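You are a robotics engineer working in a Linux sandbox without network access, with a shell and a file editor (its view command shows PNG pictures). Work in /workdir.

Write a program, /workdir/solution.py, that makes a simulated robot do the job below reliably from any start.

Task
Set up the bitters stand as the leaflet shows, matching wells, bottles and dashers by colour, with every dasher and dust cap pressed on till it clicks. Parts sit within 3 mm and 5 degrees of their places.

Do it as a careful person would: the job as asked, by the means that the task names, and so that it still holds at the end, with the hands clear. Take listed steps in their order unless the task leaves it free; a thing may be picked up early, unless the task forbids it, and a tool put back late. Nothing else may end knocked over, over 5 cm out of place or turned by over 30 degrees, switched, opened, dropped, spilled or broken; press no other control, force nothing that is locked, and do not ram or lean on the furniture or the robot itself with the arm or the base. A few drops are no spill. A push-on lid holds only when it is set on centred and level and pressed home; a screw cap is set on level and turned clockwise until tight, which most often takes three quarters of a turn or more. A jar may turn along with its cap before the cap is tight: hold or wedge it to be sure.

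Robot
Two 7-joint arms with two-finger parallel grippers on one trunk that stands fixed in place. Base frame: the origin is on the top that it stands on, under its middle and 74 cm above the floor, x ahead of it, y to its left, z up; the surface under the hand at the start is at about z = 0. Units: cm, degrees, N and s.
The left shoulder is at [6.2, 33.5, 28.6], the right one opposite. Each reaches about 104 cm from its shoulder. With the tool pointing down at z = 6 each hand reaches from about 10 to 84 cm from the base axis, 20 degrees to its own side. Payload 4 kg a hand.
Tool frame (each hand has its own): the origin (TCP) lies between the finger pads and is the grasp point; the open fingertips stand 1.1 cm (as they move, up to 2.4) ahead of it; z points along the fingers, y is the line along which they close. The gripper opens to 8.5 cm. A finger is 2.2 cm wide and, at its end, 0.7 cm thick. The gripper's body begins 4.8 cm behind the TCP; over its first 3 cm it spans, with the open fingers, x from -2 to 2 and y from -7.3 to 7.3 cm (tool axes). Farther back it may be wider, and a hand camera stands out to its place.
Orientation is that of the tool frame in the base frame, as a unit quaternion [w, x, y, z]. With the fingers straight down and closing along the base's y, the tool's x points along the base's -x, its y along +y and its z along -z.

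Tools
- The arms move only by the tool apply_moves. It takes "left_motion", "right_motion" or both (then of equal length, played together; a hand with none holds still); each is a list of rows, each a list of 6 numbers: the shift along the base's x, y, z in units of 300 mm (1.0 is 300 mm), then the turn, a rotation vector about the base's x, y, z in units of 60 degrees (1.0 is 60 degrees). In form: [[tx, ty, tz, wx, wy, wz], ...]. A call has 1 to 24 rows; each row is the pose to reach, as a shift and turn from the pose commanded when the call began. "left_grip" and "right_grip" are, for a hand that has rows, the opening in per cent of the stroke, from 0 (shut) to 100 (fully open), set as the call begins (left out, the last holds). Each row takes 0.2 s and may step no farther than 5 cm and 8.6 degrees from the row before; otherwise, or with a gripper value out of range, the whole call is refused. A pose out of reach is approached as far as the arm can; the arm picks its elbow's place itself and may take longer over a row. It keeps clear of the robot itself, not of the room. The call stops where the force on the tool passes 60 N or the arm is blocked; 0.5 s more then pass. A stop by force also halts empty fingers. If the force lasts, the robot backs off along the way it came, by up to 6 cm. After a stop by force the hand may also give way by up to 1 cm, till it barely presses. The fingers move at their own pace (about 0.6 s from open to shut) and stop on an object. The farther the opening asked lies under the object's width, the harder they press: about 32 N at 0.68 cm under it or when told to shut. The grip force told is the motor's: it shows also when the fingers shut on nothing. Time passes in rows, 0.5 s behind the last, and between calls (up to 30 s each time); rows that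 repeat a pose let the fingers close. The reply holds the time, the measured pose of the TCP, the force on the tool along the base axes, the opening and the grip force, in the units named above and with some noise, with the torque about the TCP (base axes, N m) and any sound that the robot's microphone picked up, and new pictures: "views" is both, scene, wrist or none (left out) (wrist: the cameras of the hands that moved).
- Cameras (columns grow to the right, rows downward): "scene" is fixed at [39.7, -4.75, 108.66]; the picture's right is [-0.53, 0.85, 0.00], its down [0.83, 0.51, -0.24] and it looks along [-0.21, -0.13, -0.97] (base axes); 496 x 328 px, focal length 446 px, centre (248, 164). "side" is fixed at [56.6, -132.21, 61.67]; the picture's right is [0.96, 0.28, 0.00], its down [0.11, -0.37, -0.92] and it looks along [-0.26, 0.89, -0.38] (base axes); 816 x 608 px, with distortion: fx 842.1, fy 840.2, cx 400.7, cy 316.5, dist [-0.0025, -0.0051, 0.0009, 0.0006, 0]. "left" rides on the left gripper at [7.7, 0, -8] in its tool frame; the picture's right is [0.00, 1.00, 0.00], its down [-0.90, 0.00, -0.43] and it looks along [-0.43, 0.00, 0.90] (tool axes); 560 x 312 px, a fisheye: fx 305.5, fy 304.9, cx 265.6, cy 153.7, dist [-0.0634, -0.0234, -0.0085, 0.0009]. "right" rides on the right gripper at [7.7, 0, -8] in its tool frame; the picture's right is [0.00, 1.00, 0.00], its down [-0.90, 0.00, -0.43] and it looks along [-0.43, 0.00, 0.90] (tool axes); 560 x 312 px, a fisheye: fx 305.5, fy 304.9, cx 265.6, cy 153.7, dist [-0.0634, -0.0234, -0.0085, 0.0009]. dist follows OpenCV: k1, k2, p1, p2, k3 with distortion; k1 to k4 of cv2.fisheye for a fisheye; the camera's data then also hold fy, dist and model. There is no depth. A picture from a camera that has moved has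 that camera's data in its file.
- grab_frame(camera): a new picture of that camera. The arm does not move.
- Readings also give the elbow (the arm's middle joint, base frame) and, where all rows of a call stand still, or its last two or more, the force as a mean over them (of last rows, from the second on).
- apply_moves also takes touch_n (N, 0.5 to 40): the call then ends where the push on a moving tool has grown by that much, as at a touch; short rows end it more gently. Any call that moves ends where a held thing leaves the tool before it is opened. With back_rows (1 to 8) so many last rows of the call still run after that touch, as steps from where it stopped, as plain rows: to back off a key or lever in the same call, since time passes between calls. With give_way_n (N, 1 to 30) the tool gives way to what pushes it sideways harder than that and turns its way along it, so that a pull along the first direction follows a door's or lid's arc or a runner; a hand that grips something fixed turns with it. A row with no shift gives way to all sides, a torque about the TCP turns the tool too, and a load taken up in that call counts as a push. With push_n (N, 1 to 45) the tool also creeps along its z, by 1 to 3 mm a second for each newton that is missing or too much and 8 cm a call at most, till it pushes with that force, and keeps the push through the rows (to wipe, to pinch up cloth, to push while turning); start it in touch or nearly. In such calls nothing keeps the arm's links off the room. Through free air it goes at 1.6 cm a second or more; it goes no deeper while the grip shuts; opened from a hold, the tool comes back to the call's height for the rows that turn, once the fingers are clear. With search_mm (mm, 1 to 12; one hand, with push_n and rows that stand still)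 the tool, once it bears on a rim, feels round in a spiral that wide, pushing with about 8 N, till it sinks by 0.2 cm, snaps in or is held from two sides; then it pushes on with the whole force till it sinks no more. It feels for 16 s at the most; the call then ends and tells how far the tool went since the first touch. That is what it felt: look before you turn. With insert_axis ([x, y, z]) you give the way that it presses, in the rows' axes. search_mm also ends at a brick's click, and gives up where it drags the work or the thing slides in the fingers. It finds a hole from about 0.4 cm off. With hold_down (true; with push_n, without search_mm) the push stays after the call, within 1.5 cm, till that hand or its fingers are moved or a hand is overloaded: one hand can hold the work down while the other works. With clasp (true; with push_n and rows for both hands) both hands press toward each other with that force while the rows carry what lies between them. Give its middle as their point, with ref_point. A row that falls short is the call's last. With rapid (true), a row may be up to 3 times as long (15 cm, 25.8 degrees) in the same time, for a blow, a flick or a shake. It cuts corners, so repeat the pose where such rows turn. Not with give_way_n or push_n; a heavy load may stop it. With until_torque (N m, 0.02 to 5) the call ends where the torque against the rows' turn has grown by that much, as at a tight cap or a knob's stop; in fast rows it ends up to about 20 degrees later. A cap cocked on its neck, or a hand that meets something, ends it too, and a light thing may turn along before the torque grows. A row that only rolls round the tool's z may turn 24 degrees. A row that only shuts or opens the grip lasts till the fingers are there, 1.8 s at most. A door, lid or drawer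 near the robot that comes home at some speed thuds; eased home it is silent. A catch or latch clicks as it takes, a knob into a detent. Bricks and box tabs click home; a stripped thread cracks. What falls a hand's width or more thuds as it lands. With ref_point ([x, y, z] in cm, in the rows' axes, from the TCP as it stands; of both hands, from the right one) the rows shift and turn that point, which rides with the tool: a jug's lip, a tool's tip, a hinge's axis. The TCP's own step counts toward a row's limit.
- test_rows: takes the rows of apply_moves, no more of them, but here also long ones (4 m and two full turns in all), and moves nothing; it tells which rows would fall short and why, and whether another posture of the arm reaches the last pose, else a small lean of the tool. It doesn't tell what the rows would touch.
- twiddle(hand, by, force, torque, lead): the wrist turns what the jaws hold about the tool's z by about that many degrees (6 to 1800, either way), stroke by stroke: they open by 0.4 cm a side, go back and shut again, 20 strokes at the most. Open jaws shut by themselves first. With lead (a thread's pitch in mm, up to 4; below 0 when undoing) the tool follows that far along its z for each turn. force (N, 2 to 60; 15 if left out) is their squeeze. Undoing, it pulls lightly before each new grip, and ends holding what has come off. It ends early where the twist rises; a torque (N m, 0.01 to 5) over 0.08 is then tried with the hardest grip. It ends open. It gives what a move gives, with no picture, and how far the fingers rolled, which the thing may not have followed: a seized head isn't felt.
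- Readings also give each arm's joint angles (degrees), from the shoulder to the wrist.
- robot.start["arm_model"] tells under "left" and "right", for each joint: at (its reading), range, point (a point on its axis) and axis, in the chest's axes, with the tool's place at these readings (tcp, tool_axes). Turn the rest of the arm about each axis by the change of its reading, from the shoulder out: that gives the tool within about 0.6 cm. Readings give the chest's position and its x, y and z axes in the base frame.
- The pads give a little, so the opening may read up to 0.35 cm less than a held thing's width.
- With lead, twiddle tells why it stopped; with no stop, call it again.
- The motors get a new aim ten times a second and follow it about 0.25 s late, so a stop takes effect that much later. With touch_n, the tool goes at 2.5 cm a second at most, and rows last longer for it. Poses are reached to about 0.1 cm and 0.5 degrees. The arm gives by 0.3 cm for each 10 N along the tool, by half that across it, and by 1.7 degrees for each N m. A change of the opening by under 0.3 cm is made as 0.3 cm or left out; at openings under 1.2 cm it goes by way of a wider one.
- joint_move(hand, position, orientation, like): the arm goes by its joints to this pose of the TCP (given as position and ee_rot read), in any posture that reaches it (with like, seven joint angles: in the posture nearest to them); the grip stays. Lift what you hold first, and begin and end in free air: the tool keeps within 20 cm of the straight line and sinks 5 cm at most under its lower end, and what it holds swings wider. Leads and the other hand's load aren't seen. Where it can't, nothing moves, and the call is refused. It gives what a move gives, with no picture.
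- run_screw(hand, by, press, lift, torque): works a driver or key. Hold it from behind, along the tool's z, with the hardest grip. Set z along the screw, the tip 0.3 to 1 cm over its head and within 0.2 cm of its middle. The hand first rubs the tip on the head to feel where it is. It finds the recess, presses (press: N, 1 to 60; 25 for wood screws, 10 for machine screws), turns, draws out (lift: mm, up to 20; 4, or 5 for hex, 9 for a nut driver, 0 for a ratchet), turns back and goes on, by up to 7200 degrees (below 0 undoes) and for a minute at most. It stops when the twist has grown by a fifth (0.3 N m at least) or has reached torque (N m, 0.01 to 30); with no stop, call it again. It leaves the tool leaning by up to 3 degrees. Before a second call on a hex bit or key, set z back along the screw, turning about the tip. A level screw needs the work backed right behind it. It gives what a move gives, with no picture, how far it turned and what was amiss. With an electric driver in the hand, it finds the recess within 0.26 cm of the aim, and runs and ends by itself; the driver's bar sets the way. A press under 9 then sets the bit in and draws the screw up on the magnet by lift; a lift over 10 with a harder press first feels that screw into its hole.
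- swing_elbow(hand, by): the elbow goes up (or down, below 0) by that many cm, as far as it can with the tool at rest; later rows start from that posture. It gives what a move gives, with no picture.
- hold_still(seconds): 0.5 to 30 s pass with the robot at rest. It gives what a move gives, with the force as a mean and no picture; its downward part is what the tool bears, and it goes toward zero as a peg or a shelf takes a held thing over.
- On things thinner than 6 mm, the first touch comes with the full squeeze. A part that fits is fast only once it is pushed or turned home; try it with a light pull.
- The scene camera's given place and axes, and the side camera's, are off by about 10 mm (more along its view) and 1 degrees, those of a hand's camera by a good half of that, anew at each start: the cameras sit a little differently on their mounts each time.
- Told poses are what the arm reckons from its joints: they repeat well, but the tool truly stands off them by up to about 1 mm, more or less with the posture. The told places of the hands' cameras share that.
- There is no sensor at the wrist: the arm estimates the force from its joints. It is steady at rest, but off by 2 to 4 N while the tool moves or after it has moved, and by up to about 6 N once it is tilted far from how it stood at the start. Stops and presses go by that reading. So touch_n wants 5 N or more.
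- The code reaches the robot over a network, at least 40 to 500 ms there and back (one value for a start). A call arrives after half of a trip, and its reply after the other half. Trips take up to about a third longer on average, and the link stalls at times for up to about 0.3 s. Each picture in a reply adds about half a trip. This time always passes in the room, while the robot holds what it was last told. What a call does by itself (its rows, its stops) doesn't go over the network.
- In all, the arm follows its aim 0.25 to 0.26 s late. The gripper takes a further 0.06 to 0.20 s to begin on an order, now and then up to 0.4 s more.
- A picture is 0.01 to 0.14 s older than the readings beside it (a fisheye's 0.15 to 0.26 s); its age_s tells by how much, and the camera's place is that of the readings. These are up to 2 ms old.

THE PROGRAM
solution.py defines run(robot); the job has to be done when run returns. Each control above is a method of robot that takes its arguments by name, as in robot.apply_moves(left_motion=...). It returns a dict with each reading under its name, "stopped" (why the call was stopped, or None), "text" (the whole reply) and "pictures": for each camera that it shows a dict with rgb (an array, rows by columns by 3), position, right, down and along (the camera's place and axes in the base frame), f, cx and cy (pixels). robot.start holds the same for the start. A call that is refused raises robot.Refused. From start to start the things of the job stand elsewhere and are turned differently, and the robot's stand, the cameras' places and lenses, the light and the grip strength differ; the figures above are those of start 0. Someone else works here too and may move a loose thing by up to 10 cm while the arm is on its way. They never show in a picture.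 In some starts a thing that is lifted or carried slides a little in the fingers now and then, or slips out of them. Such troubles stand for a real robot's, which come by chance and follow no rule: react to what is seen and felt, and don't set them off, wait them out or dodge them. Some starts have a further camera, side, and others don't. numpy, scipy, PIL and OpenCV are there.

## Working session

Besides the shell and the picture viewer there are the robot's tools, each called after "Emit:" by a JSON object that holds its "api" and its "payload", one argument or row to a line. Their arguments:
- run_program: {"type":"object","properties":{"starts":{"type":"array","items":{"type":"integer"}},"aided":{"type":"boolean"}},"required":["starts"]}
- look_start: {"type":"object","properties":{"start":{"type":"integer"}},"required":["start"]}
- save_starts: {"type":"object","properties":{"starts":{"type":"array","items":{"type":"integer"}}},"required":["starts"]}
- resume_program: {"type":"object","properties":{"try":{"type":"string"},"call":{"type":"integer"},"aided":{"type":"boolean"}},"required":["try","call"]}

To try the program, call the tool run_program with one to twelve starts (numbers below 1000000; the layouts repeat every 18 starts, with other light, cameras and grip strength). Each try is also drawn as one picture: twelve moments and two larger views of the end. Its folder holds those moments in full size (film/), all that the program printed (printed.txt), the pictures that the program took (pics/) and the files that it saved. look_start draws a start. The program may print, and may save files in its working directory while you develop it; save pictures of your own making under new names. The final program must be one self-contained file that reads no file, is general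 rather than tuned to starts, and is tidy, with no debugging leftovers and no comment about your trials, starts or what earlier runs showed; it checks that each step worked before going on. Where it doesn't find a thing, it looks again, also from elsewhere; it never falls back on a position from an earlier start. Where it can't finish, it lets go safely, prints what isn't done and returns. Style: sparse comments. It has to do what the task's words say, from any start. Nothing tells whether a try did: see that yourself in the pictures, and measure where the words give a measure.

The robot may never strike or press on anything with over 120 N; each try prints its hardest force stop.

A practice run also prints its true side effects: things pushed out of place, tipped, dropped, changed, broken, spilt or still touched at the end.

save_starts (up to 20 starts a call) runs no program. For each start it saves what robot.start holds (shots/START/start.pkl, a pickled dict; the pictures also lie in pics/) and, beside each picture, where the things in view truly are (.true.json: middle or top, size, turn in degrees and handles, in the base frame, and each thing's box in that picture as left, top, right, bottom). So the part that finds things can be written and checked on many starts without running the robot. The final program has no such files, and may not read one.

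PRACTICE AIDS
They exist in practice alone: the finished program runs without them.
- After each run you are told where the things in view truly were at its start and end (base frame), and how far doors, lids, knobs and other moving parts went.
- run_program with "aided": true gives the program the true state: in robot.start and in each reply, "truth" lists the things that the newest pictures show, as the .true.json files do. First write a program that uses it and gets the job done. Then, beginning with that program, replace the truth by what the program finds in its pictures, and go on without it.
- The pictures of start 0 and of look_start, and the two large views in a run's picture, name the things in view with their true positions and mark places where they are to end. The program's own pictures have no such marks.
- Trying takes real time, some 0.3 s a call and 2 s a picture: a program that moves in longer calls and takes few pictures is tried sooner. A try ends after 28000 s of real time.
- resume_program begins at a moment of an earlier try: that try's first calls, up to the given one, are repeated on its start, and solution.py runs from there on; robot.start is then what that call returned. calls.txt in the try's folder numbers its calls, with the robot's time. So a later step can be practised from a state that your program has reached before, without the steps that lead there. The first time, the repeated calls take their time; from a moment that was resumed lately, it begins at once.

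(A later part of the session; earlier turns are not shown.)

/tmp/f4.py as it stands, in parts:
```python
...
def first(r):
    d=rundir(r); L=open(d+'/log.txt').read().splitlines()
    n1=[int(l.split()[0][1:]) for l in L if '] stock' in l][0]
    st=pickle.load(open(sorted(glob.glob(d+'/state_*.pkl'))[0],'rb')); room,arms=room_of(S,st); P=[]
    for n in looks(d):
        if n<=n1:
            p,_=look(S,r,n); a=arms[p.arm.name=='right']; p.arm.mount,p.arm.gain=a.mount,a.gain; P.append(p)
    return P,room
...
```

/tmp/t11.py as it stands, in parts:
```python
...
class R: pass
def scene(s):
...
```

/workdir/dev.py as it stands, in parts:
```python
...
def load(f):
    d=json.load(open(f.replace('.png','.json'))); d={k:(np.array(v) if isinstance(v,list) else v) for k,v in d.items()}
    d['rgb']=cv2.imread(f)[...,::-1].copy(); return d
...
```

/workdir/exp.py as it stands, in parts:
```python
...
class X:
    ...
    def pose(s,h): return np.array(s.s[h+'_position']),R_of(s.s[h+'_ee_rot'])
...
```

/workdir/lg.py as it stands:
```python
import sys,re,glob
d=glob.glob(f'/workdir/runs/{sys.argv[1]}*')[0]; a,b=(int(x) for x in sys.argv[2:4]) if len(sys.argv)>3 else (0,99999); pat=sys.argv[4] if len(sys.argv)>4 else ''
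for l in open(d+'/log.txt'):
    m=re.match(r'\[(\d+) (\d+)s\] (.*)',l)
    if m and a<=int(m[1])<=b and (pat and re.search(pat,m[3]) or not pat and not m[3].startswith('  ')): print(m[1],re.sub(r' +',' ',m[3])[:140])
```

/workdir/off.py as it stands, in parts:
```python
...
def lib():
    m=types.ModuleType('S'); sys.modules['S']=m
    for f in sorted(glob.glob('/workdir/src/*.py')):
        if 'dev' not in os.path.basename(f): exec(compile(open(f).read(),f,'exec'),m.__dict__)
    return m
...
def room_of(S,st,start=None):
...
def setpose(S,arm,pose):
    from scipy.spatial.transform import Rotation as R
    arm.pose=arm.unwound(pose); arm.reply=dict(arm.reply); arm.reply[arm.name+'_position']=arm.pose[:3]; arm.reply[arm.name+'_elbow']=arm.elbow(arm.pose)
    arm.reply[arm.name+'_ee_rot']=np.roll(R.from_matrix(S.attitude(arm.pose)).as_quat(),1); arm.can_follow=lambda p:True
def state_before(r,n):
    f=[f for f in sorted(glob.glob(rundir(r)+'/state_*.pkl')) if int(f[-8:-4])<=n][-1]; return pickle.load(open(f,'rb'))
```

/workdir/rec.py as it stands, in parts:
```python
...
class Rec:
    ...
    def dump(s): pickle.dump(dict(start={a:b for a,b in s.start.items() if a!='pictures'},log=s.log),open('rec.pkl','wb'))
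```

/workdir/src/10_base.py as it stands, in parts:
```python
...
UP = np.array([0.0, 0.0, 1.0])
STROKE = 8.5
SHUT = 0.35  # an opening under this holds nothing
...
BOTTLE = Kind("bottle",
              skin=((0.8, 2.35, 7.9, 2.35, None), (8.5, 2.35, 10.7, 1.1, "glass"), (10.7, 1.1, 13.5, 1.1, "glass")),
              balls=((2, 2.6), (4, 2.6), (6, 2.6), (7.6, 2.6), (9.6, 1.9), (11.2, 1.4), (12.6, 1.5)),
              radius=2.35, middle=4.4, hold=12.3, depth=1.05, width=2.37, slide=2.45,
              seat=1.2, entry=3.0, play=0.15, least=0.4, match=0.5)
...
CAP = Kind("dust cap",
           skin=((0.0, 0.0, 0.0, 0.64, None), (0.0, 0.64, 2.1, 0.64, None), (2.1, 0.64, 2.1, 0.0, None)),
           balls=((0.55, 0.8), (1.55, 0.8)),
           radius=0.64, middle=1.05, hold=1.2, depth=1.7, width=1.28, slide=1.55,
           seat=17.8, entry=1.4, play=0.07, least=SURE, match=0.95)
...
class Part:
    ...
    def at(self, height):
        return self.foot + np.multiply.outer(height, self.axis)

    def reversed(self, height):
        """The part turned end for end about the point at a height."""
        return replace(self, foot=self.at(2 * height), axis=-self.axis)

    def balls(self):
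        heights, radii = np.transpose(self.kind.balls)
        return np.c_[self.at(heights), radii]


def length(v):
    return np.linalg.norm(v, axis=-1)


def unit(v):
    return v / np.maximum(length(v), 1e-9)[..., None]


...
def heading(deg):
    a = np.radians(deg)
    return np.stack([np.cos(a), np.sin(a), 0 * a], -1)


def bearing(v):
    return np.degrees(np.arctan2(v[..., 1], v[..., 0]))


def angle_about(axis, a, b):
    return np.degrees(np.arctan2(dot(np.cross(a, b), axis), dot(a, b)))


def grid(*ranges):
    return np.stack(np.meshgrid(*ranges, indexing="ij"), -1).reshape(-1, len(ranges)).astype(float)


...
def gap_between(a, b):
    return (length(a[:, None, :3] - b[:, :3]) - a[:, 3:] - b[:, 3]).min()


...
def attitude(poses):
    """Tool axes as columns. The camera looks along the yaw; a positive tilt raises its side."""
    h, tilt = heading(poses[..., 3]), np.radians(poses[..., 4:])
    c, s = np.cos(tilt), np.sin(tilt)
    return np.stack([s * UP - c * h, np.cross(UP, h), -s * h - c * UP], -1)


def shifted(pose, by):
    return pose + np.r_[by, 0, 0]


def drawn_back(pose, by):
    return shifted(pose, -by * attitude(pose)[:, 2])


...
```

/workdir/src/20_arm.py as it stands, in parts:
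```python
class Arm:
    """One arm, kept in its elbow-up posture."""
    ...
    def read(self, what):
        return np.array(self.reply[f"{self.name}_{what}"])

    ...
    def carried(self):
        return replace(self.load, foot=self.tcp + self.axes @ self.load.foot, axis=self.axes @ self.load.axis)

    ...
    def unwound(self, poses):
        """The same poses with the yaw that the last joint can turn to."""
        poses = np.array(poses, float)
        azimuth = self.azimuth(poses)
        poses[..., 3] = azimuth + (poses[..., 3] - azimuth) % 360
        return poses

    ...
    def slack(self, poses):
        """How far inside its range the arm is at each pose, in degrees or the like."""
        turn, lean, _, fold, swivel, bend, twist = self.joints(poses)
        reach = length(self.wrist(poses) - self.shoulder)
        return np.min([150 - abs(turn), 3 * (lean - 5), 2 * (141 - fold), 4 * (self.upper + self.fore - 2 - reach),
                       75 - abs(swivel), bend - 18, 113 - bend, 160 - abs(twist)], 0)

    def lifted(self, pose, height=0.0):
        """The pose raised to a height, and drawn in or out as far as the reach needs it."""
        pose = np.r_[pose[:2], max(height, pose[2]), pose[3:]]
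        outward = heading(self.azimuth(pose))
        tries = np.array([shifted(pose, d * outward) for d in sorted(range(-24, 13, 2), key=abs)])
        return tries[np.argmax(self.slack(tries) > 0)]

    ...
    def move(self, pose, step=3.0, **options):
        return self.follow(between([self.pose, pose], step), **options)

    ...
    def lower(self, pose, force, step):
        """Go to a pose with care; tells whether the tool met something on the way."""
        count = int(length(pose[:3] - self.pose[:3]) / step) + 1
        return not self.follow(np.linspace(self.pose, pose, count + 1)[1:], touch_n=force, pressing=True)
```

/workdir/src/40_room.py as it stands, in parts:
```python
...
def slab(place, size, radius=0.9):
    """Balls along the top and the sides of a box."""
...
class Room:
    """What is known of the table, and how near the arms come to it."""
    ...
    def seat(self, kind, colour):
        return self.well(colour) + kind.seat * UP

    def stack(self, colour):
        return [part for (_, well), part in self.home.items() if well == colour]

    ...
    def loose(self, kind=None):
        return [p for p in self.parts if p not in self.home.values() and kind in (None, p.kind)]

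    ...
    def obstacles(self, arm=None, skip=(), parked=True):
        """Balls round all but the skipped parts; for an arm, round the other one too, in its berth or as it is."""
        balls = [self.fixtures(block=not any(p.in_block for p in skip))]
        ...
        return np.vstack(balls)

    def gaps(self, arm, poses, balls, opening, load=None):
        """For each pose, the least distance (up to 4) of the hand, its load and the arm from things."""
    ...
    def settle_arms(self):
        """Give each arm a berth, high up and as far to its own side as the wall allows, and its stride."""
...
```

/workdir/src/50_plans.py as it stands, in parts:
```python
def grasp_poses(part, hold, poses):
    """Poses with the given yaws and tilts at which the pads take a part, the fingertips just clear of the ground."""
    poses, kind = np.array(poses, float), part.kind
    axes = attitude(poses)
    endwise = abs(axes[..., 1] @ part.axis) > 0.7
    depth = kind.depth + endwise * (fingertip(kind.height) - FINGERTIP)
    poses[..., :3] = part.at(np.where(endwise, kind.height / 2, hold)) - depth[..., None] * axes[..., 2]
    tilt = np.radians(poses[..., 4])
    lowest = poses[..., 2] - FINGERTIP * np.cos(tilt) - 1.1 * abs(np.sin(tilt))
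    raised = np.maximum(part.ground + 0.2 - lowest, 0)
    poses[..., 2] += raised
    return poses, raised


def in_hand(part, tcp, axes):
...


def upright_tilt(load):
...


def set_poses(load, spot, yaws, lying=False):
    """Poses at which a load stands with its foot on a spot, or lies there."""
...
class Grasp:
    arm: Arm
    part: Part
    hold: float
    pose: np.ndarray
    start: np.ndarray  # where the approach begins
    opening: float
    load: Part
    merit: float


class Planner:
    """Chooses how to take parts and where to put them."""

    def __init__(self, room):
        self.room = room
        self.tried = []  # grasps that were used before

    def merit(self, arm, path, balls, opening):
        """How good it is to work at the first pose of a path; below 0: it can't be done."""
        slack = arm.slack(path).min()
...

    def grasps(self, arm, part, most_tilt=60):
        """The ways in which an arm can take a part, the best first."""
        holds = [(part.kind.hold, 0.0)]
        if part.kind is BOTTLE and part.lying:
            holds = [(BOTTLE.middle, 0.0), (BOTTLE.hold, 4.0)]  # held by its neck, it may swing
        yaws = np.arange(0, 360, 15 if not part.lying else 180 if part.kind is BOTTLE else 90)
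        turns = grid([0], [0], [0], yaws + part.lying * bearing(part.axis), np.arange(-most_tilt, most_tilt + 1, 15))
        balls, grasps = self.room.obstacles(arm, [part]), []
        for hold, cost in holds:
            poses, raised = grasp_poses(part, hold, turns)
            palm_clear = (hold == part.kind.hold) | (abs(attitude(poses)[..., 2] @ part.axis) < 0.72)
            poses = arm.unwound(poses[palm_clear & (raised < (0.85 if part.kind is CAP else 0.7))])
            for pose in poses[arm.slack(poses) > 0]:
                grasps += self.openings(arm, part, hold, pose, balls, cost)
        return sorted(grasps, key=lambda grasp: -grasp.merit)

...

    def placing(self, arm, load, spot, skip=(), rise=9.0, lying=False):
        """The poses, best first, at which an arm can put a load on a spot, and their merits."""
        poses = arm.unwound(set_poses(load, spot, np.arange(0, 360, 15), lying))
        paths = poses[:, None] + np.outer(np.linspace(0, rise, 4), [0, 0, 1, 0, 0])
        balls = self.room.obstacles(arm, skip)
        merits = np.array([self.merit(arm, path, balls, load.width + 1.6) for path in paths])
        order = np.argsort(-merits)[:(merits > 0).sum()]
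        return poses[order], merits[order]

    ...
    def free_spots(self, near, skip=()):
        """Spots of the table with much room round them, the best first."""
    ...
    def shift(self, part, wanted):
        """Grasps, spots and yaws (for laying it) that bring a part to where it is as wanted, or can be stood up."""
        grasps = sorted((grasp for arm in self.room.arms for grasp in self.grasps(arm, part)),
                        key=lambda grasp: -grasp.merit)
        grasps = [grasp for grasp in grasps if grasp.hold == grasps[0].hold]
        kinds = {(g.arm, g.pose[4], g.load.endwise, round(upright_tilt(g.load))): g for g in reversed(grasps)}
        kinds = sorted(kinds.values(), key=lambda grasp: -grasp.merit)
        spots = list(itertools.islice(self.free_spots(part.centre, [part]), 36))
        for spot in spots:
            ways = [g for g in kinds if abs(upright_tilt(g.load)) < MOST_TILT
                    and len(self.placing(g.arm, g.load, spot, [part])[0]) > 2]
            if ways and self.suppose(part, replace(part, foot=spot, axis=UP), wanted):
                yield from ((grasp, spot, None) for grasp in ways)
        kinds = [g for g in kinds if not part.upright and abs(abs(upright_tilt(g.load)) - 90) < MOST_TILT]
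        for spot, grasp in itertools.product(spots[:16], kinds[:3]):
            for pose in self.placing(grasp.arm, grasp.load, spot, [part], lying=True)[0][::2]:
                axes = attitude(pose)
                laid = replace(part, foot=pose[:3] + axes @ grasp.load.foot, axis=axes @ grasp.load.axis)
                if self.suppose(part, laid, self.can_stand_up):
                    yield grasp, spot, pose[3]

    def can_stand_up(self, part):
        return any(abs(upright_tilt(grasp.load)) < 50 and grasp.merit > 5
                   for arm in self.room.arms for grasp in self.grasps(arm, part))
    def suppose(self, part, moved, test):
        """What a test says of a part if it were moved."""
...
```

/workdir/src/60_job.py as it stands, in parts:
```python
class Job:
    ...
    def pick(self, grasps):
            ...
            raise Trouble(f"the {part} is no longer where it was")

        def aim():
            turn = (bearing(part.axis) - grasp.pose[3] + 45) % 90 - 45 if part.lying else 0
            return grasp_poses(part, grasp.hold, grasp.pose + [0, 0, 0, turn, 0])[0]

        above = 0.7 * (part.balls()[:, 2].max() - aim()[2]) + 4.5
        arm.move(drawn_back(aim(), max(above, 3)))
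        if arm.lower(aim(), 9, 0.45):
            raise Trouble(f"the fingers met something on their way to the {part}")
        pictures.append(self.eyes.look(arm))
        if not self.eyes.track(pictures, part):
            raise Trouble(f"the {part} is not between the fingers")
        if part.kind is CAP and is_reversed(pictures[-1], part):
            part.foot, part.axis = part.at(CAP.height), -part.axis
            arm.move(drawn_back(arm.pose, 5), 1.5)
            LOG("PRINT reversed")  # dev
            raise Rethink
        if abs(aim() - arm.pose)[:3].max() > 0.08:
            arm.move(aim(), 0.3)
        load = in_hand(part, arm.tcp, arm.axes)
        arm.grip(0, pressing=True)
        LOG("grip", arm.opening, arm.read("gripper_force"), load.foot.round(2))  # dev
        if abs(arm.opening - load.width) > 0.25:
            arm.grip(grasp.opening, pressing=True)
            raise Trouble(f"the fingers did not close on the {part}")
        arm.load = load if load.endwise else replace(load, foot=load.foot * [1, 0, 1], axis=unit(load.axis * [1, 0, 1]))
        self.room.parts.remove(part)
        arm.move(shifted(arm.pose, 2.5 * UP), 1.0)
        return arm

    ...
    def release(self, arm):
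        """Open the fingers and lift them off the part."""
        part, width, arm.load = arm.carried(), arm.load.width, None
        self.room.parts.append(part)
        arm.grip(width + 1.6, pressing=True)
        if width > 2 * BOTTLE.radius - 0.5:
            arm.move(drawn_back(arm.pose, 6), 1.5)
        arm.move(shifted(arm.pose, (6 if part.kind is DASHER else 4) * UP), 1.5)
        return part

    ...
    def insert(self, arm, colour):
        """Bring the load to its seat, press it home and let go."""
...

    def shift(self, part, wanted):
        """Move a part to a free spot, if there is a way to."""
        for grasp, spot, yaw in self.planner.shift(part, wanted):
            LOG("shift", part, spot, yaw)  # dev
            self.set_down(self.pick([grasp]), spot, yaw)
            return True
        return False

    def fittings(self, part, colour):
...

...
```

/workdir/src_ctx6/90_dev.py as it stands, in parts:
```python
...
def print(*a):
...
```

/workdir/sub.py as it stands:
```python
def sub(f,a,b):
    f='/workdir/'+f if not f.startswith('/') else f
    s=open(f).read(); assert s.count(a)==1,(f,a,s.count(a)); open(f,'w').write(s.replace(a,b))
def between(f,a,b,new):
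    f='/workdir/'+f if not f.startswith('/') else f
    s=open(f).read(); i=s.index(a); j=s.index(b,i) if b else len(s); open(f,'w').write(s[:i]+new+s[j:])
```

View /workdir/v/a.png

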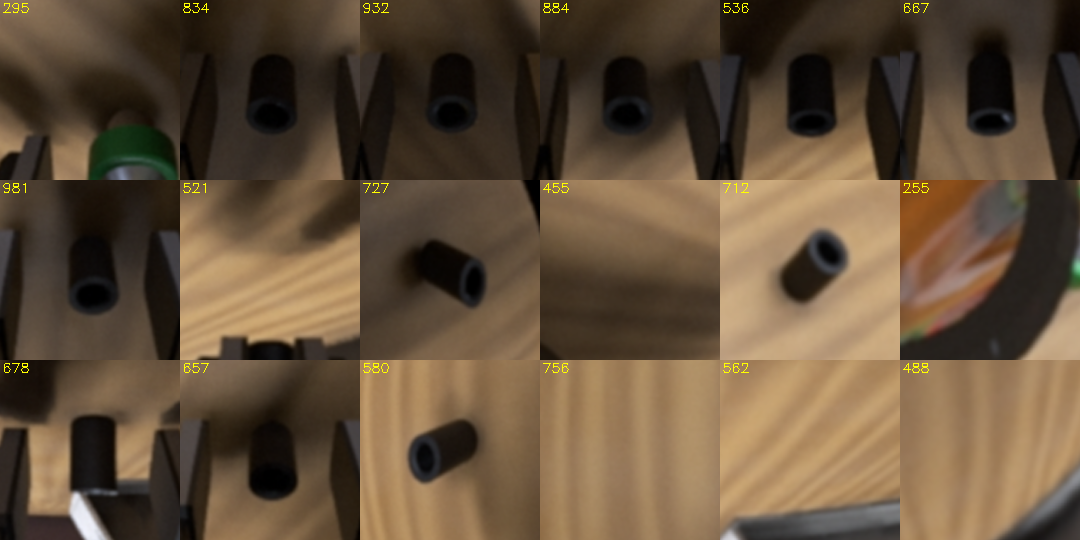

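```bash
cd /workdir && ./py lg.py 037_start74 495 548 | grep -v "check\|fit_stand\|block" | head -30; cat > /tmp/f8.py <<'E'
from off import *
S=lib(); r='037_start74'
st=state_before(r,840); room,arms=room_of(S,st)
for a in arms: setpose(S,a,room.berths[a])
print(room.stand,room.block,room.leaflet,room.wall,len(room.clutter),len(room.tall))
pl=S.Planner(room); p=room.loose()[0]; print(p.foot,p.axis)
for a in arms:
    G=pl.grasps(a,p); 
    k={}
    for g in G: k.setdefault(g.pose[4],g)
    print(a.name,len(G),[(t,round(g.pose[3]),round(g.merit,1),round(S.upright_tilt(g.load))) for t,g in sorted(k.items())])
print(list(pl.shift(p,lambda m:True))[:1])
c=room.clutter; print(c[S.length(c[:,:2]-p.foot[:2])<12])
E
./py /tmp/f8.py
```

```text
495 load [-0.07 -0.03 0. ] 0.0 0.93 1.28
498 set down -0.06032964916865424 0.1
501 shift black dust cap [26. -5. 0.] None
507 pick black dust cap right [ 42. -21.9 2.7 299.4 45. ] 3.5 5.1
508 track black dust cap [ 0.11 0.05 -0.01] 0.9 0.98
511 track black dust cap [ 0.03 -0.08 0.06] 0.89 0.85
511 bore [ 0.13 0.74 67.92]
513 grip 1.19 31.7 [ 0.37 -0. 3.06]
521 load [-0.01 -0.01 -0.01] 0.0 0.46 1.19
524 set down 0.07654912782306278 4.8
532 pick black dust cap right [ 25.8 -4.6 2.8 300. -15. ] 3.5 10.4
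533 track black dust cap [-0.02 -0.03 -0.01] 0.82 0.95
536 track black dust cap [0.04 0.01 0.09] 0.79 0.68
536 bore [0.62 4.23 4.24]
537 PRINT reversed
537 shift black dust cap [ 41. -44. 0.] None
548 pick black dust cap left [ 29.1 -35.3 2.7 53.1 45. ] 3.5 3.4
[39.79 -2.1  89.41] [ 22.4 -26.8  90. ] [ 58.4  -5.3 274.8] (array([ 1., -0.,  0.]), np.float64(74.89483571656199)) 116 460
[25.93 -5.    2.14] [-0. -0. -1.]
left 83 [(np.float64(-45.0), 30, np.float64(5.9), 135), (np.float64(-30.0), 30, np.float64(6.5), 150), (np.float64(-15.0), 120, np.float64(6.8), 165), (np.float64(0.0), 255, np.float64(7.1), 180), (np.float64(15.0), 240, np.float64(6.9), -165), (np.float64(30.0), 225, np.float64(6.7), -150), (np.float64(45.0), 210, np.float64(6.0), -135), (np.float64(60.0), 210, np.float64(5.2), -120)]
right 104 [(np.float64(-45.0), 315, np.float64(5.9), 135), (np.float64(-30.0), 255, np.float64(6.6), 150), (np.float64(-15.0), 240, np.float64(6.8), 165), (np.float64(0.0), 90, np.float64(6.2), 180), (np.float64(15.0), 120, np.float64(6.9), -165), (np.float64(30.0), 135, np.float64(6.2), -150)]
[]
[]
```

```bash
cd /workdir && cat >> /tmp/f8.py <<'E'
import itertools
grasps = sorted((g for a in arms for g in pl.grasps(a,p)),key=lambda g:-g.merit)
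kinds = {(g.arm, g.pose[4], g.load.endwise, round(S.upright_tilt(g.load))): g for g in reversed(grasps)}
spots=list(itertools.islice(pl.free_spots(p.centre,[p]),36)); print(len(spots),np.array(spots[:6]))
for g in kinds.values():
    if abs(abs(S.upright_tilt(g.load))-90)<62:
        out=[]
        for spot in spots[:4]:
            ps=pl.placing(g.arm,g.load,spot,[p],lying=True)[0]; ok=0
            for pose in ps[::2]:
                axes=S.attitude(pose); laid=S.replace(p,foot=pose[:3]+axes@g.load.foot,axis=axes@g.load.axis); ok+=pl.suppose(p,laid,pl.can_stand_up)
            out.append((len(ps),int(ok)))
        pose=S.set_poses(g.load,spots[0],0,True)
        print(g.arm.name,g.pose[4],round(g.merit,1),pose[0],out,room.gaps(g.arm,g.arm.unwound(pose),np.array([[0,0,99,1.],[0,0,98,1]]),3))
E
./py /tmp/f8.py | tail -16
```

```text
[]
[]
36 [[ 19.  -5.   0.]
 [ 24.   8.   0.]
 [ 18.   2.   0.]
 [ 17.   9.   0.]
 [ 26.  15.   0.]
 [ 11. -12.   0.]]
right -45.0 5.9 [20.59 -5.    1.84  0.   45.  ] [(0, 0), (2, 0), (1, 0), (3, 0)] [0.43]
left 60.0 5.2 [ 17.74  -5.     2.11   0.   -30.  ] [(15, 0), (9, 1), (12, 1), (10, 0)] [0.78]
left -30.0 6.5 [20.74 -5.    1.49  0.   60.  ] [(0, 0), (0, 0), (0, 0), (0, 0)] [0.09]
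right -30.0 6.6 [20.74 -5.    1.49  0.   60.  ] [(0, 0), (1, 0), (0, 0), (0, 0)] [0.09]
left 30.0 6.7 [ 17.26  -5.     1.49   0.   -60.  ] [(0, 0), (0, 0), (0, 0), (0, 0)] [-3.42]
left 45.0 6.0 [ 17.41  -5.     1.84   0.   -45.  ] [(3, 0), (6, 1), (6, 1), (8, 0)] [0.07]
left -45.0 5.9 [20.59 -5.    1.84  0.   45.  ] [(1, 0), (0, 0), (0, 0), (0, 0)] [0.43]
right 30.0 6.2 [ 17.26  -5.     1.49   0.   -60.  ] [(0, 0), (0, 0), (0, 0), (0, 0)] [-3.42]
```

```bash
cd /workdir && python3 - <<'E'
import sys; sys.path.insert(0,'/workdir')
from sub import *
sub('src/50_plans.py','itertools.product(spots[:16], kinds[:3])','itertools.product(spots, kinds)')
E
time ./py /tmp/f8.py | sed -n 5,5p | cut -c1-80; cat /tmp/m1.py; cat /tmp/t11.py
```

```text
[(Grasp(arm=<S.Arm object at 0x7fc3123f7620>, part=Part(kind=Kind(name='dust cap
# Monte Carlo: parts moved or dropped to random places; can the planner cope?
import sys; sys.path.insert(0,'/tmp')
from t11 import *
rng=np.random.default_rng(int(sys.argv[2])); mode=sys.argv[1]
def solve(room,pl,part,c,busy):
    seat=room.seat(part.kind,c); under=room.stack(c); out=[]
    for _ in range(4):
        if pl.fittings(part,seat,under,busy): return out
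        w=next(pl.shift(part,lambda p:pl.fittings(p,seat,under,busy)),None)
        if w is None: return out+['STUCK' if any(pl.grasps(a,part) for a in room.arms) else 'NOGRASP']
        gr,spot,yaw=w; out.append(f'[{gr.arm.name[0]}{gr.pose[4]:.0f}{"E" if gr.load.endwise else ""} {"lie" if yaw else "up"}]'); pl.tried.append(gr)
        if yaw is None: part.foot,part.axis=spot,S.UP
        else:
            pose=S.set_poses(gr.load,spot,yaw,True)[0]; ax=S.attitude(pose); part.foot,part.axis=pose[:3]+ax@gr.load.foot,ax@gr.load.axis
    return out+['LOOP']
for s in map(int,sys.argv[3:]):
    room,arms=scene(s); busy=arms[1]; t0=time.time(); n=0; res=[]; bad=[]
    for a in arms: setpose(S,a,room.berths[a])
    table=S.spatial.KDTree(room.bare[:,:2])
    for kind in S.KINDS:
        for c in S.COLOURS:
            part=[p for p in room.loose(kind) if p.colour in (c,'black')][0]; f0,a0=part.foot.copy(),part.axis.copy()
            for k in range(2):
              for _ in range(50):
                if mode=='move':
                    part.foot=f0+rng.uniform(6,10)*S.heading(rng.uniform(0,360)); part.axis=a0
                    if part.upright: part.foot[2]=0
                else:
                    t=rng.uniform(); part.axis=S.heading(rng.uniform(0,360)); part.foot=(t*f0+(1-t)*room.well(c))*[1,1,0]+rng.normal(0,6,3)*[1,1,0]+kind.radius*S.UP-kind.middle*part.axis
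                if S.gap_between(part.balls(),room.obstacles(skip=[part]))>(.5 if mode=='move' else -.2) and table.query(part.centre[:2])[0]<7 and not (abs((part.centre-room.leaflet*[1,1,0])@S.heading(room.leaflet[2]))<22 and (part.centre-room.leaflet*[1,1,0])@S.heading(room.leaflet[2]+90)>-10): break
              else: continue
              desc=f'{part.kind.name[:3]} {part.centre[:2].round(0)} {"lying %.0f"%S.bearing(part.axis) if part.lying else ""} gap {S.gap_between(part.balls(),room.obstacles(skip=[part])):.1f}'
              keep=(part.foot.copy(),part.axis.copy())
              o=solve(room,S.Planner(room),part,c,busy); n+=1; res.append(len(o))
              if o and o[-1] in('STUCK','NOGRASP','LOOP'):
                  bad.append(desc+' '+' '.join(o)); part.foot,part.axis=keep
                  pickle.dump((s,[(p.kind.name,p.colour,p.foot,p.axis,next((cc for (kk,cc),q in room.home.items() if q is p),None),p is part) for p in room.parts],c),open(f'/tmp/mc/{mode}_{s}_{n}.pkl','wb')); bad[-1]=f'#{n} '+bad[-1]
            part.foot,part.axis=room.seat(kind,c),S.UP; room.home[kind,c]=part
    print(s,'t%.0f'%(time.time()-t0),n,np.bincount(res),*('\n     '+b for b in bad),flush=True)
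import sys; sys.path.insert(0,'/workdir')
from off import *
import io,contextlib
S=lib()
class R: pass
def scene(s):
    fake,P,T=calibrated(S,s)
    r=R(); r.start=pickle.load(open(f'shots/{s%18}/start.pkl','rb')); arms=[S.Arm(r,n) for n in('left','right')]
    room=S.Room(arms); room.stand=place(T,'bitters stand'); room.leaflet=place(T,'leaflet'); room.block=place(T,'drying block'); room.parts=true_parts(S,T)
    if s in (25,28):
        for q in room.parts:
            if not q.upright: q.foot,q.axis=q.at(5.9),-q.axis
    balls=room.veil(P); room.wall=S.find_wall(phase_a(P),room.leaflet); room.bare,room.clutter=S.survey_table(P,balls)
    room.settle_arms(); return room,arms
if __name__=='__main__':
  for s in [int(a) for a in sys.argv[1:]] or sorted(RUNS):
    room,arms=scene(s); pl=S.Planner(room); t0=time.time(); out=[]; busy=arms[1]; home={}
    for kind in (S.BOTTLE,S.DASHER,S.CAP):
        for c in S.COLOURS:
            part=[p for p in room.parts if p.kind is kind and p.colour in (c,'black') and p not in home.values()][0]
            seat=room.well(c)+kind.seat*S.UP; under=[p for (k,cc),p in home.items() if cc==c]
            for _ in range(3):
                g=pl.fittings(part,seat,under,busy)
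                if g: break
                w=next(pl.shift(part,lambda p:pl.fittings(p,seat,under,busy)),None)
                if w is None: out.append(f'STUCK {part} {part.foot.round()}'); break
                gr,spot,yaw=w; out.append(f'[{gr.arm.name[0]}{gr.pose[4]:.0f}>{S.upright_tilt(gr.load):.0f} {spot[:2].round().astype(int)} {"lie" if yaw else ""}]')
                if yaw is None: part.foot,part.axis=spot,S.UP
                else:
                    pose=S.set_poses(gr.load,spot,yaw,True)[0]; ax=S.attitude(pose); part.foot,part.axis=pose[:3]+ax@gr.load.foot,ax@gr.load.axis
            if g: g=g[0]; busy=g.arm; out.append(f'{g.arm.name[0]}{g.pose[4]:.0f}/{g.merit:.1f}')
            part.foot,part.axis=seat,S.UP; home[kind,c]=part
    print(s,'t%.0f'%(time.time()-t0),len(room.clutter),' '.join(out))
real	0m44.989s
user	0m45.112s
sys	0m0.060s
```

```bash
cd /workdir && mkdir -p /tmp/mc && rm -f /tmp/mc/* && (timeout 550 ./py /tmp/m1.py drop 5 18 19 20 21 22 23 24 25 26 > /tmp/o1 & timeout 550 ./py /tmp/m1.py drop 5 27 28 29 30 31 32 33 34 35 > /tmp/o2; wait); cat /tmp/o1 /tmp/o2
```

```text
18 t84 24 [ 0 13 11] 
     #3 bot [6. 8.] lying -178 gap 0.4 NOGRASP 
     #7 bot [15. -3.] lying 121 gap 0.7 NOGRASP 
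     #9 das [ 41. -14.] lying 87 gap 0.4 NOGRASP 
     #19 dus [16. -2.] lying 77 gap 0.8 NOGRASP 
     #20 dus [ 42. -13.] lying -92 gap 0.5 NOGRASP
19 t54 24 [ 0 12 12] 
     #5 bot [14.  3.] lying -152 gap 0.1 NOGRASP 
     #8 bot [29.  6.] lying -85 gap 0.2 NOGRASP
20 t63 24 [ 0  9 15] 
     #11 das [34. -5.] lying 144 gap -0.2 NOGRASP
21 t64 24 [ 0  9 15] 
     #8 bot [41. -7.] lying 93 gap 2.2 NOGRASP
22 t58 24 [ 0 13 11] 
     #19 dus [41.  1.] lying -106 gap 0.3 NOGRASP 
     #23 dus [ 43. -15.] lying -174 gap -0.1 NOGRASP
23 t63 24 [ 0 14 10] 
     #14 das [ 18. -14.] lying 126 gap 0.2 NOGRASP
24 t76 24 [ 0 15  9] 
     #9 das [33. -7.] lying 110 gap 0.2 NOGRASP 
     #19 dus [26. -8.] lying 92 gap 0.2 NOGRASP 
     #22 dus [42. -3.] lying 138 gap 0.3 NOGRASP
27 t47 24 [ 0 15  9] 
     #22 dus [48. 17.] lying 54 gap 0.2 NOGRASP 
     #23 dus [48. 15.] lying -115 gap 0.4 NOGRASP
28 t42 24 [ 0 15  9] 
     #10 das [22.  9.] lying 77 gap 1.1 NOGRASP 
     #12 das [60. -8.] lying -81 gap 0.1 NOGRASP 
     #18 dus [43.  2.] lying 178 gap 0.1 NOGRASP 
     #19 dus [49.  5.] lying 154 gap 0.1 NOGRASP 
     #24 dus [49. 12.] lying 84 gap 0.9 NOGRASP
29 t54 24 [ 0 13 11] 
     #15 das [ 34. -27.] lying 163 gap 0.8 NOGRASP 
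     #17 dus [40. -4.] lying -30 gap 0.1 NOGRASP 
     #19 dus [ 27. -26.] lying 49 gap 0.6 NOGRASP 
     #20 dus [ 41. -16.] lying -36 gap 2.6 NOGRASP
30 t44 24 [ 0 12 12] 
     #1 bot [12. -1.] lying 100 gap 4.2 NOGRASP 
     #14 das [ 44. -16.] lying -76 gap 0.8 NOGRASP 
     #17 dus [36. -9.] lying 71 gap -0.1 NOGRASP 
     #18 dus [ 37. -22.] lying -165 gap 0.5 NOGRASP 
     #19 dus [ 43. -22.] lying -23 gap 1.1 NOGRASP 
     #20 dus [ 32. -26.] lying -112 gap 0.0 NOGRASP
31 t54 24 [ 0 15  9] 
     #7 bot [33.  1.] lying -76 gap 0.4 NOGRASP 
     #15 das [49. -2.] lying 76 gap -0.1 NOGRASP 
     #18 dus [36.  7.] lying 33 gap 0.3 NOGRASP
32 t117 24 [ 0  8 16] 
     #16 das [25. 21.] lying 61 gap 0.7 NOGRASP 
     #17 dus [36.  2.] lying 104 gap -0.2 NOGRASP 
     #19 dus [37.  2.] lying 3 gap 0.4 NOGRASP 
     #21 dus [37. 10.] lying -91 gap -0.0 NOGRASP
33 t54 24 [ 0 13 11] 
     #13 das [ 32. -10.] lying 159 gap 1.1 NOGRASP 
     #19 dus [35.  2.] lying 72 gap 0.1 NOGRASP 
     #22 dus [ 39. -12.] lying 87 gap -0.2 NOGRASP
34 t49 24 [ 0 14 10] 
     #22 dus [46.  1.] lying -149 gap 1.2 NOGRASP
35 t49 24 [ 0 11 13] 
     #10 das [60.  1.] lying -150 gap -0.0 NOGRASP 
     #20 dus [53. 15.] lying 55 gap 0.7 NOGRASP 
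     #24 dus [63. 15.] lying -94 gap 1.0 NOGRASP
```

```bash
cd /workdir && cat > /tmp/m2.py <<'E'
import sys; sys.path.insert(0,'/tmp')
from t11 import *
K={k.name:k for k in S.KINDS}; SC={}
def case(f):
    s,parts,c=pickle.load(open(f,'rb'))
    cf=f'/tmp/scene_{s}.pkl'
    if not os.path.exists(cf):
        room,arms=scene(s); pickle.dump({k:getattr(room,k) for k in 'stand block leaflet wall clutter bare'.split()},open(cf,'wb'))
    r=R(); r.start=pickle.load(open(f'shots/{s%18}/start.pkl','rb')); arms=[S.Arm(r,n) for n in('left','right')]; room=S.Room(arms)
    for k,v in pickle.load(open(cf,'rb')).items(): setattr(room,k,v)
    for kind,colour,foot,axis,well,me in parts:
        room.parts.append(S.Part(K[kind],colour,foot,axis))
        if well: room.home[K[kind],well]=room.parts[-1]
        if me: part=room.parts[-1]
    room.settle_arms()
    for a in arms: setpose(S,a,room.berths[a])
    return room,arms,part,c
def local(room,part):
    d=part.centre-room.stand*[1,1,0]; h=S.heading(room.stand[2]); return np.array([d@h,d@np.cross(S.UP,h),(S.bearing(part.axis)-room.stand[2]+90)%180-90]).round(1)
if __name__=='__main__':
  for f in sorted(glob.glob('/tmp/mc/*.pkl'))[int(sys.argv[1])::2]:
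    room,arms,part,c=case(f); pl=S.Planner(room); out=[]
    for aside in (.6,1.1,1.6,2.5):
        G=[]
        for sg in (-1,1):
            gp=S.grasp_poses
            def gp2(part,hold,poses):
                p,r=gp(part,hold,poses); p[...,:3]+=sg*aside*S.heading(p[...,3]); return p,r
            S.grasp_poses=gp2; G+=[g for a in arms for g in pl.grasps(a,part)]; S.grasp_poses=gp
        out.append(' '.join(sorted({f"{'E' if g.load.endwise else 's'}{g.pose[4]:.0f}" for g in G})))
    near=min((S.gap_between(part.balls(),b),n) for n,b in [('stand',S.slab(room.stand,S.STAND)),('mast',S.MAST),('block',S.slab(room.block,S.BLOCK))]+[(p.kind.name[:3],p.balls()) for p in room.parts if p is not part])
    print(f[13:-4],part.kind.name[:3],local(room,part),near[1],'|',' | '.join(out),flush=True)
E
(./py /tmp/m2.py 0 > /tmp/o1 & sleep 20; ./py /tmp/m2.py 1 > /tmp/o2; wait); cat /tmp/o1 /tmp/o2 | sort -k2,2
```

```text
18_3 bot [-23.8  -5.9  46.3] bot |  |  |  | 
18_7 bot [ -9.4  -8.  -14.6] stand |  |  |  | s-30 s-45
19_5 bot [ -0.2 -22.3 -64.1] mast |  |  |  | s-15 s-30 s0 s15 s30
19_8 bot [-2.8 -6.9  3.2] stand |  |  |  | 
21_8 bot [4.  8.8 0.5] stand |  |  |  | s-15 s-30 s15 s30
25_3 bot [-17.3 -11.3  42.6] stand |  | s-15 s15 | s-15 s15 | s0
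30_1 bot [-16.6 -22.    4.1] mast |  |  |  | s-15
31_7 bot [ 3.2 -8.1 16.1] stand | s-15 s15 | s-15 s15 | s-15 s15 | s-15 s-30 s-45 s0 s15 s30 s45
18_9 das [ 16.8   2.6 -48.8] stand | E-15 | E-15 | s-15 s-30 s15 s30 | s-15 s-30 s15 s30
20_11 das [-3.1  5.6 54.1] stand | s-30 s30 | s-30 s-45 s30 s45 | s-15 s-30 s-45 s30 s45 | s-15 s-30 s-45 s30 s45
23_14 das [ 18.9 -22.3  34.1] block |  | E-15 E0 E15 s-15 s0 | E-15 E-30 E-45 E0 E15 E30 E45 s-15 s0 | E-15 E-30 E0 E15 E30 E45 s-15 s-30 s0
24_9 das [16.3 -4.3 18.5] stand | E-15 s-15 s-30 s-45 s15 s30 | s-15 s-30 s0 s15 s30 | s-15 s0 s15 | 
25_12 das [  0.9  -8.1 -89. ] block |  | E0 |  | 
25_15 das [  5.3   7.9 -38.6] stand |  |  |  | 
28_10 das [-19.5  -1.   84.5] stand | s-30 | E-30 E30 s-15 s-30 s15 | E-30 E30 s-15 s-30 s15 | E-15 E-30 E15 E30 s-15 s-30 s0 s15
28_12 das [ 20.5 -12.8 -73.1] block | E-15 E-30 E0 E15 E30 | E-15 E-30 E-45 E0 E15 E30 E45 | E-15 E-30 E-45 E0 E15 E30 E45 | E-15 E-30 E-45 E0 E15 E30 E45
29_15 das [17.3  2.8 81.4] stand |  |  | s-15 s-30 | E0 s-15 s-30 s0
30_14 das [1.4 7.4 8.1] stand |  |  |  | 
31_15 das [  5.4   7.8 -12.4] stand |  |  |  | 
32_16 das [  8.9   6.7 -27.6] stand |  |  | s-45 | E0 s-30 s-45
33_13 das [ 2.3 -6.9 50. ] stand | E-15 E-30 E15 E30 s-15 | E-15 E-30 E15 E30 s-15 s-30 | E-15 E-30 E0 E15 E30 s-15 s-30 s0 | E-15 E-30 E0 E15 E30 s-15 s-30 s0 s15
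35_10 das [12.5 -5.2 25.7] stand |  |  |  | 
18_19 dus [ -9.6  -6.  -59.5] stand | s-15 | s-15 | s-15 | s-15 s0
18_20 dus [ 16.5   3.6 -48.5] stand | E-15 | E-15 s-30 s30 | E-15 E0 s-30 s30 | E0 s-15 s-30 s15 s30
22_19 dus [  0.2   0.9 -18.7] stand |  |  |  | 
22_23 dus [-15.8  -0.1 -87.2] stand | E-15 E-30 E-45 | E-15 E-30 E-45 E30 | E-15 E-30 E-45 E30 | E-15 E-30 E-45 E30
24_19 dus [ 17.8 -11.2   1. ] block | E-15 E-30 E0 E15 E30 | E-15 E-30 E0 E15 E30 | E-15 E-30 E0 E15 E30 | E-15 E-30 E0 E15 E30
24_22 dus [12.4  5.4 47.1] stand |  |  |  | 
27_22 dus [  6.   -5.2 -31.3] stand |  |  |  | 
27_23 dus [  3.5  -5.2 -20.1] stand |  |  |  | 
28_18 dus [ 2.3 -4.8  6.4] stand | E-15 E-30 E-45 E45 | E-15 E-30 E-45 E30 E45 | E-15 E-30 E-45 E30 E45 | E-15 E-30 E-45 E30 E45
28_19 dus [  8.4  -0.7 -17.6] bot |  |  |  | 
28_24 dus [  7.5   6.1 -87.9] stand |  |  |  | 
29_17 dus [-6.5  5.2 67.5] stand |  |  |  | 
29_19 dus [ 16.7  -4.2 -33.1] stand |  | s0 | s0 | E-15 E-30 E-45 E15 E30 s0
29_20 dus [ 5.5  7.8 62.4] stand |  |  |  | 
30_17 dus [ -6.2   0.6 -24.8] bot |  |  |  | 
30_18 dus [  6.8   0.4 -80.9] stand |  |  |  | 
30_19 dus [ 7.   6.2 61. ] stand |  |  |  | 
30_20 dus [  9.7  -5.  -28.2] stand |  | E-30 E30 | E-15 E-30 E30 | E-15 E-30 E30
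31_18 dus [ -2.8  -5.4 -55.3] stand | s-30 s-45 s30 | s-30 s-45 s30 | s-15 s-30 s-45 s30 | E-30 E30 s-15 s-30 s-45 s30
32_17 dus [-10.2  -4.7  14.5] stand |  |  |  | 
32_19 dus [ -9.5  -5.6 -86.4] stand |  |  |  | 
32_21 dus [-2.  -4.7 -0.4] stand |  |  |  | 
33_19 dus [ -8.4  -0.5 -36.8] bot |  |  |  | 
33_22 dus [  6.1  -1.4 -22.2] stand |  |  |  | 
34_22 dus [  4.1   8.  -74.9] stand |  |  |  | 
35_20 dus [ 6.6 10.  50.6] stand |  |  |  | s15
35_24 dus [16.3  8.9 81.9] stand |  | s15 | s15 | 
```

```bash
cd /workdir && rm -rf src_ctx7 && cp -r src src_ctx7 && cat > /tmp/p3.py <<'E'
import sys; sys.path.insert(0,'/workdir')
from sub import *
f='src/50_plans.py'
sub(f,'def grasp_poses(part, hold, poses):','def grasp_poses(part, hold, aside, poses):')
sub(f,'''    poses[..., :3] = part.at(np.where(endwise, kind.height / 2, hold)) - depth[..., None] * axes[..., 2]
''','''    poses[..., :3] = part.at(np.where(endwise, kind.height / 2, hold)) - depth[..., None] * axes[..., 2]
    poses[..., :3] += aside * heading(poses[..., 3])
''')
sub(f,'''    hold: float
    pose: np.ndarray
    start: np.ndarray  # where the approach begins
    opening: float
    load: Part
    merit: float
''','''    hold: float
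    aside: float  # how far the pads stand off that place
    rough: bool  # only good for getting the part out of a tight place
    pose: np.ndarray
    merit: float = 0.0
    opening: float = STROKE

    def __post_init__(self):
        self.load = in_hand(self.part, self.pose[:3], attitude(self.pose))
        level = self.pose if self.part.lying else np.r_[self.pose[:4], min(self.pose[4], 0)]  # keeps its side in view
        self.start = self.arm.lifted(drawn_back(level, max(19.5 - self.pose[2], 8)))

    def aim(self):
        """The pose for the part as it is known now."""
        turn = angle_about(UP, attitude(self.pose) @ self.load.axis, self.part.axis) if self.part.lying else 0
        return grasp_poses(self.part, self.hold, self.aside, self.pose + [0, 0, 0, turn, 0])[0]
''')
between(f,'    def grasps(self','    def placing','''    def grasps(self, arm, part, most_tilt=60, rough=False):
        """The ways in which an arm can take a part, the best first."""
        holds, yaw_step = [(part.kind.hold, 0.0)], 90 if part.lying and not rough else 15
        asides = [0.0, 0.6, -0.6] + [1.1, -1.1] * part.lying if rough else [0.0]
        if part.kind is BOTTLE and part.lying:
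            holds, yaw_step = [(BOTTLE.middle, 0.0), (BOTTLE.hold, 4.0)], 180  # held by its neck, it may swing
            holds, asides = (holds[:1], [1.5, -1.5, 2.8, -2.8]) if rough else (holds, asides)
        yaws = np.arange(0, 360, yaw_step) + part.lying * bearing(part.axis)
        turns = grid([0], [0], [0], yaws, np.arange(-most_tilt, most_tilt + 1, 15))
        balls, grasps = self.room.obstacles(arm, [part]), []
        for (hold, cost), aside in itertools.product(holds, asides):
            poses, raised = grasp_poses(part, hold, aside, turns)
            palm_clear = (hold == part.kind.hold) | (abs(attitude(poses)[..., 2] @ part.axis) < 0.72)
            raised += abs(aside * np.sin(np.radians(poses[:, 4]))) * (hold == part.kind.hold) / 2
            poses = arm.unwound(poses[palm_clear & (raised < (0.85 if part.kind is CAP else 0.7))])
            for pose in poses[arm.slack(poses) > 0]:
                grasps += self.openings(Grasp(arm, part, hold, aside, rough, pose), balls, cost + abs(aside))
        return sorted(grasps, key=lambda grasp: -grasp.merit)

    def openings(self, grasp, balls, cost):
        """A grasp with the fingers narrower each time, till they have room enough."""
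        arm, pose, load = grasp.arm, grasp.pose, grasp.load
        path = np.vstack([[drawn_back(pose, by) for by in (0, 1.5, 3)], np.linspace(drawn_back(pose, 6), grasp.start, 4),
                          [shifted(pose, by * UP) for by in (3, 6)]])
        skew = abs(np.sin(2 * np.arcsin(load.axis[1] * 0.999))) * grasp.rough
        cost += max(pose[4] / 10, -pose[4] / 20) if grasp.part.upright else abs(pose[4]) / 90 + 2 * load.endwise + skew
        cost += sum(1.5 for old in self.tried if old.arm is arm and (abs(old.pose - pose) < [2, 2, 2, 35, 5]).all())
        for spare in (2.2, 1.3, 0.7):
            opening = min(load.width + spare + 1.2 * skew, STROKE)
            merit = self.merit(arm, path, balls, opening)
            if merit > 0:
                yield replace(grasp, merit=merit + spare / 2 - cost, opening=opening)
            if merit > 5:
                return

''')
sub(f,'''    def shift(self, part, wanted):
        """Grasps, spots and yaws (for laying it) that bring a part to where it is as wanted, or can be stood up."""
        grasps = sorted((grasp for arm in self.room.arms for grasp in self.grasps(arm, part)),
''','''    def shift(self, part, wanted, rough=False):
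        """Grasps, spots and yaws (for laying it) that bring a part to where it is as wanted, or can be stood up."""
        grasps = sorted((grasp for arm in self.room.arms for grasp in self.grasps(arm, part, rough=rough)),
''')
sub(f,'''        for spot in spots:
            ways''','''        for spot in spots if part.upright or not rough else ():
            ways''')
sub(f,'''                    yield grasp, spot, pose[3]
''','''                    yield grasp, spot, pose[3]
        if not rough:
            yield from self.shift(part, wanted, rough=True)
''')
f='src/60_job.py'
between(f,'\n        def aim():','        if arm.lower(aim()','''        above = 0.7 * (part.balls()[:, 2].max() - grasp.aim()[2]) + 4.5
        arm.move(drawn_back(grasp.aim(), max(above, 3)))
''')
s=open('/workdir/'+f).read().replace('(aim()','(grasp.aim()'); open('/workdir/'+f,'w').write(s)
sub(f,'if abs(arm.opening - load.width) > 0.25:','if arm.opening < SHUT or abs(arm.opening - load.width) > 0.25 and not grasp.rough:')
sub(f,'''        arm.load = load if load.endwise else replace(load, foot=load.foot * [1, 0, 1], axis=unit(load.axis * [1, 0, 1]))
''','''        axis = unit(load.axis * [1, 0, 1])
        arm.load = load if load.endwise else replace(load, foot=load.at(grasp.hold) * [1, 0, 1] - grasp.hold * axis, axis=axis)
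''')
sub(f,'part, width, arm.load = arm.carried(), arm.load.width, None','part, width, arm.load = arm.carried(), arm.opening, None')
E
python3 /tmp/p3.py && cat > /tmp/m3.py <<'E'
import sys; sys.path.insert(0,'/tmp')
from m2 import *
for f in sorted(glob.glob('/tmp/mc/*.pkl'))[int(sys.argv[1])::2]:
    room,arms,part,c=case(f); pl=S.Planner(room); t0=time.time()
    w=next(pl.shift(part,lambda p:pl.fittings(p,room.seat(part.kind,c),room.stack(c),None)),None)
    g=w and w[0]
    print(f[13:-4],part.kind.name[:3],local(room,part),'|',w and f"{g.arm.name[0]} tilt {g.pose[4]:.0f} aside {g.aside} skew {np.degrees(np.arcsin(.999*g.load.axis[1])):.0f} open {g.opening:.1f} merit {g.merit:.1f}",'%.0fs'%(time.time()-t0),flush=True)
E
(timeout 560 ./py /tmp/m3.py 0 > /tmp/o1 & timeout 560 ./py /tmp/m3.py 1 > /tmp/o2; wait); cat /tmp/o1 /tmp/o2 | sort -k2,2
```

```text
Traceback (most recent call last):
  File "/tmp/m3.py", line 5, in <module>
    w=next(pl.shift(part,lambda p:pl.fittings(p,room.seat(part.kind,c),room.stack(c),None)),None)
  File "/workdir/src/50_plans.py", line 158, in shift
    yield from self.shift(part, wanted, rough=True)
  File "/workdir/src/50_plans.py", line 139, in shift
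    grasps = sorted((grasp for arm in self.room.arms for grasp in self.grasps(arm, part, rough=rough)),
  File "/workdir/src/50_plans.py", line 139, in <genexpr>
    grasps = sorted((grasp for arm in self.room.arms for grasp in self.grasps(arm, part, rough=rough)),
                                                                  ~~~~~~~~~~~^^^^^^^^^^^^^^^^^^^^^^^^
  File "/workdir/src/50_plans.py", line 73, in grasps
    asides = [0.0, 0.6, -0.6] + [1.1, -1.1] * part.lying if rough else [0.0]
                                ~~~~~~~~~~~~^~~~~~~~~~~~
TypeError: can't multiply sequence by non-int of type 'numpy.bool'
Traceback (most recent call last):
  File "/tmp/m3.py", line 5, in <module>
    w=next(pl.shift(part,lambda p:pl.fittings(p,room.seat(part.kind,c),room.stack(c),None)),None)
  File "/workdir/src/50_plans.py", line 158, in shift
    yield from self.shift(part, wanted, rough=True)
  File "/workdir/src/50_plans.py", line 139, in shift
    grasps = sorted((grasp for arm in self.room.arms for grasp in self.grasps(arm, part, rough=rough)),
  File "/workdir/src/50_plans.py", line 139, in <genexpr>
    grasps = sorted((grasp for arm in self.room.arms for grasp in self.grasps(arm, part, rough=rough)),
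                                                                  ~~~~~~~~~~~^^^^^^^^^^^^^^^^^^^^^^^^
  File "/workdir/src/50_plans.py", line 73, in grasps
    asides = [0.0, 0.6, -0.6] + [1.1, -1.1] * part.lying if rough else [0.0]
                                ~~~~~~~~~~~~^~~~~~~~~~~~
TypeError: can't multiply sequence by non-int of type 'numpy.bool'
```

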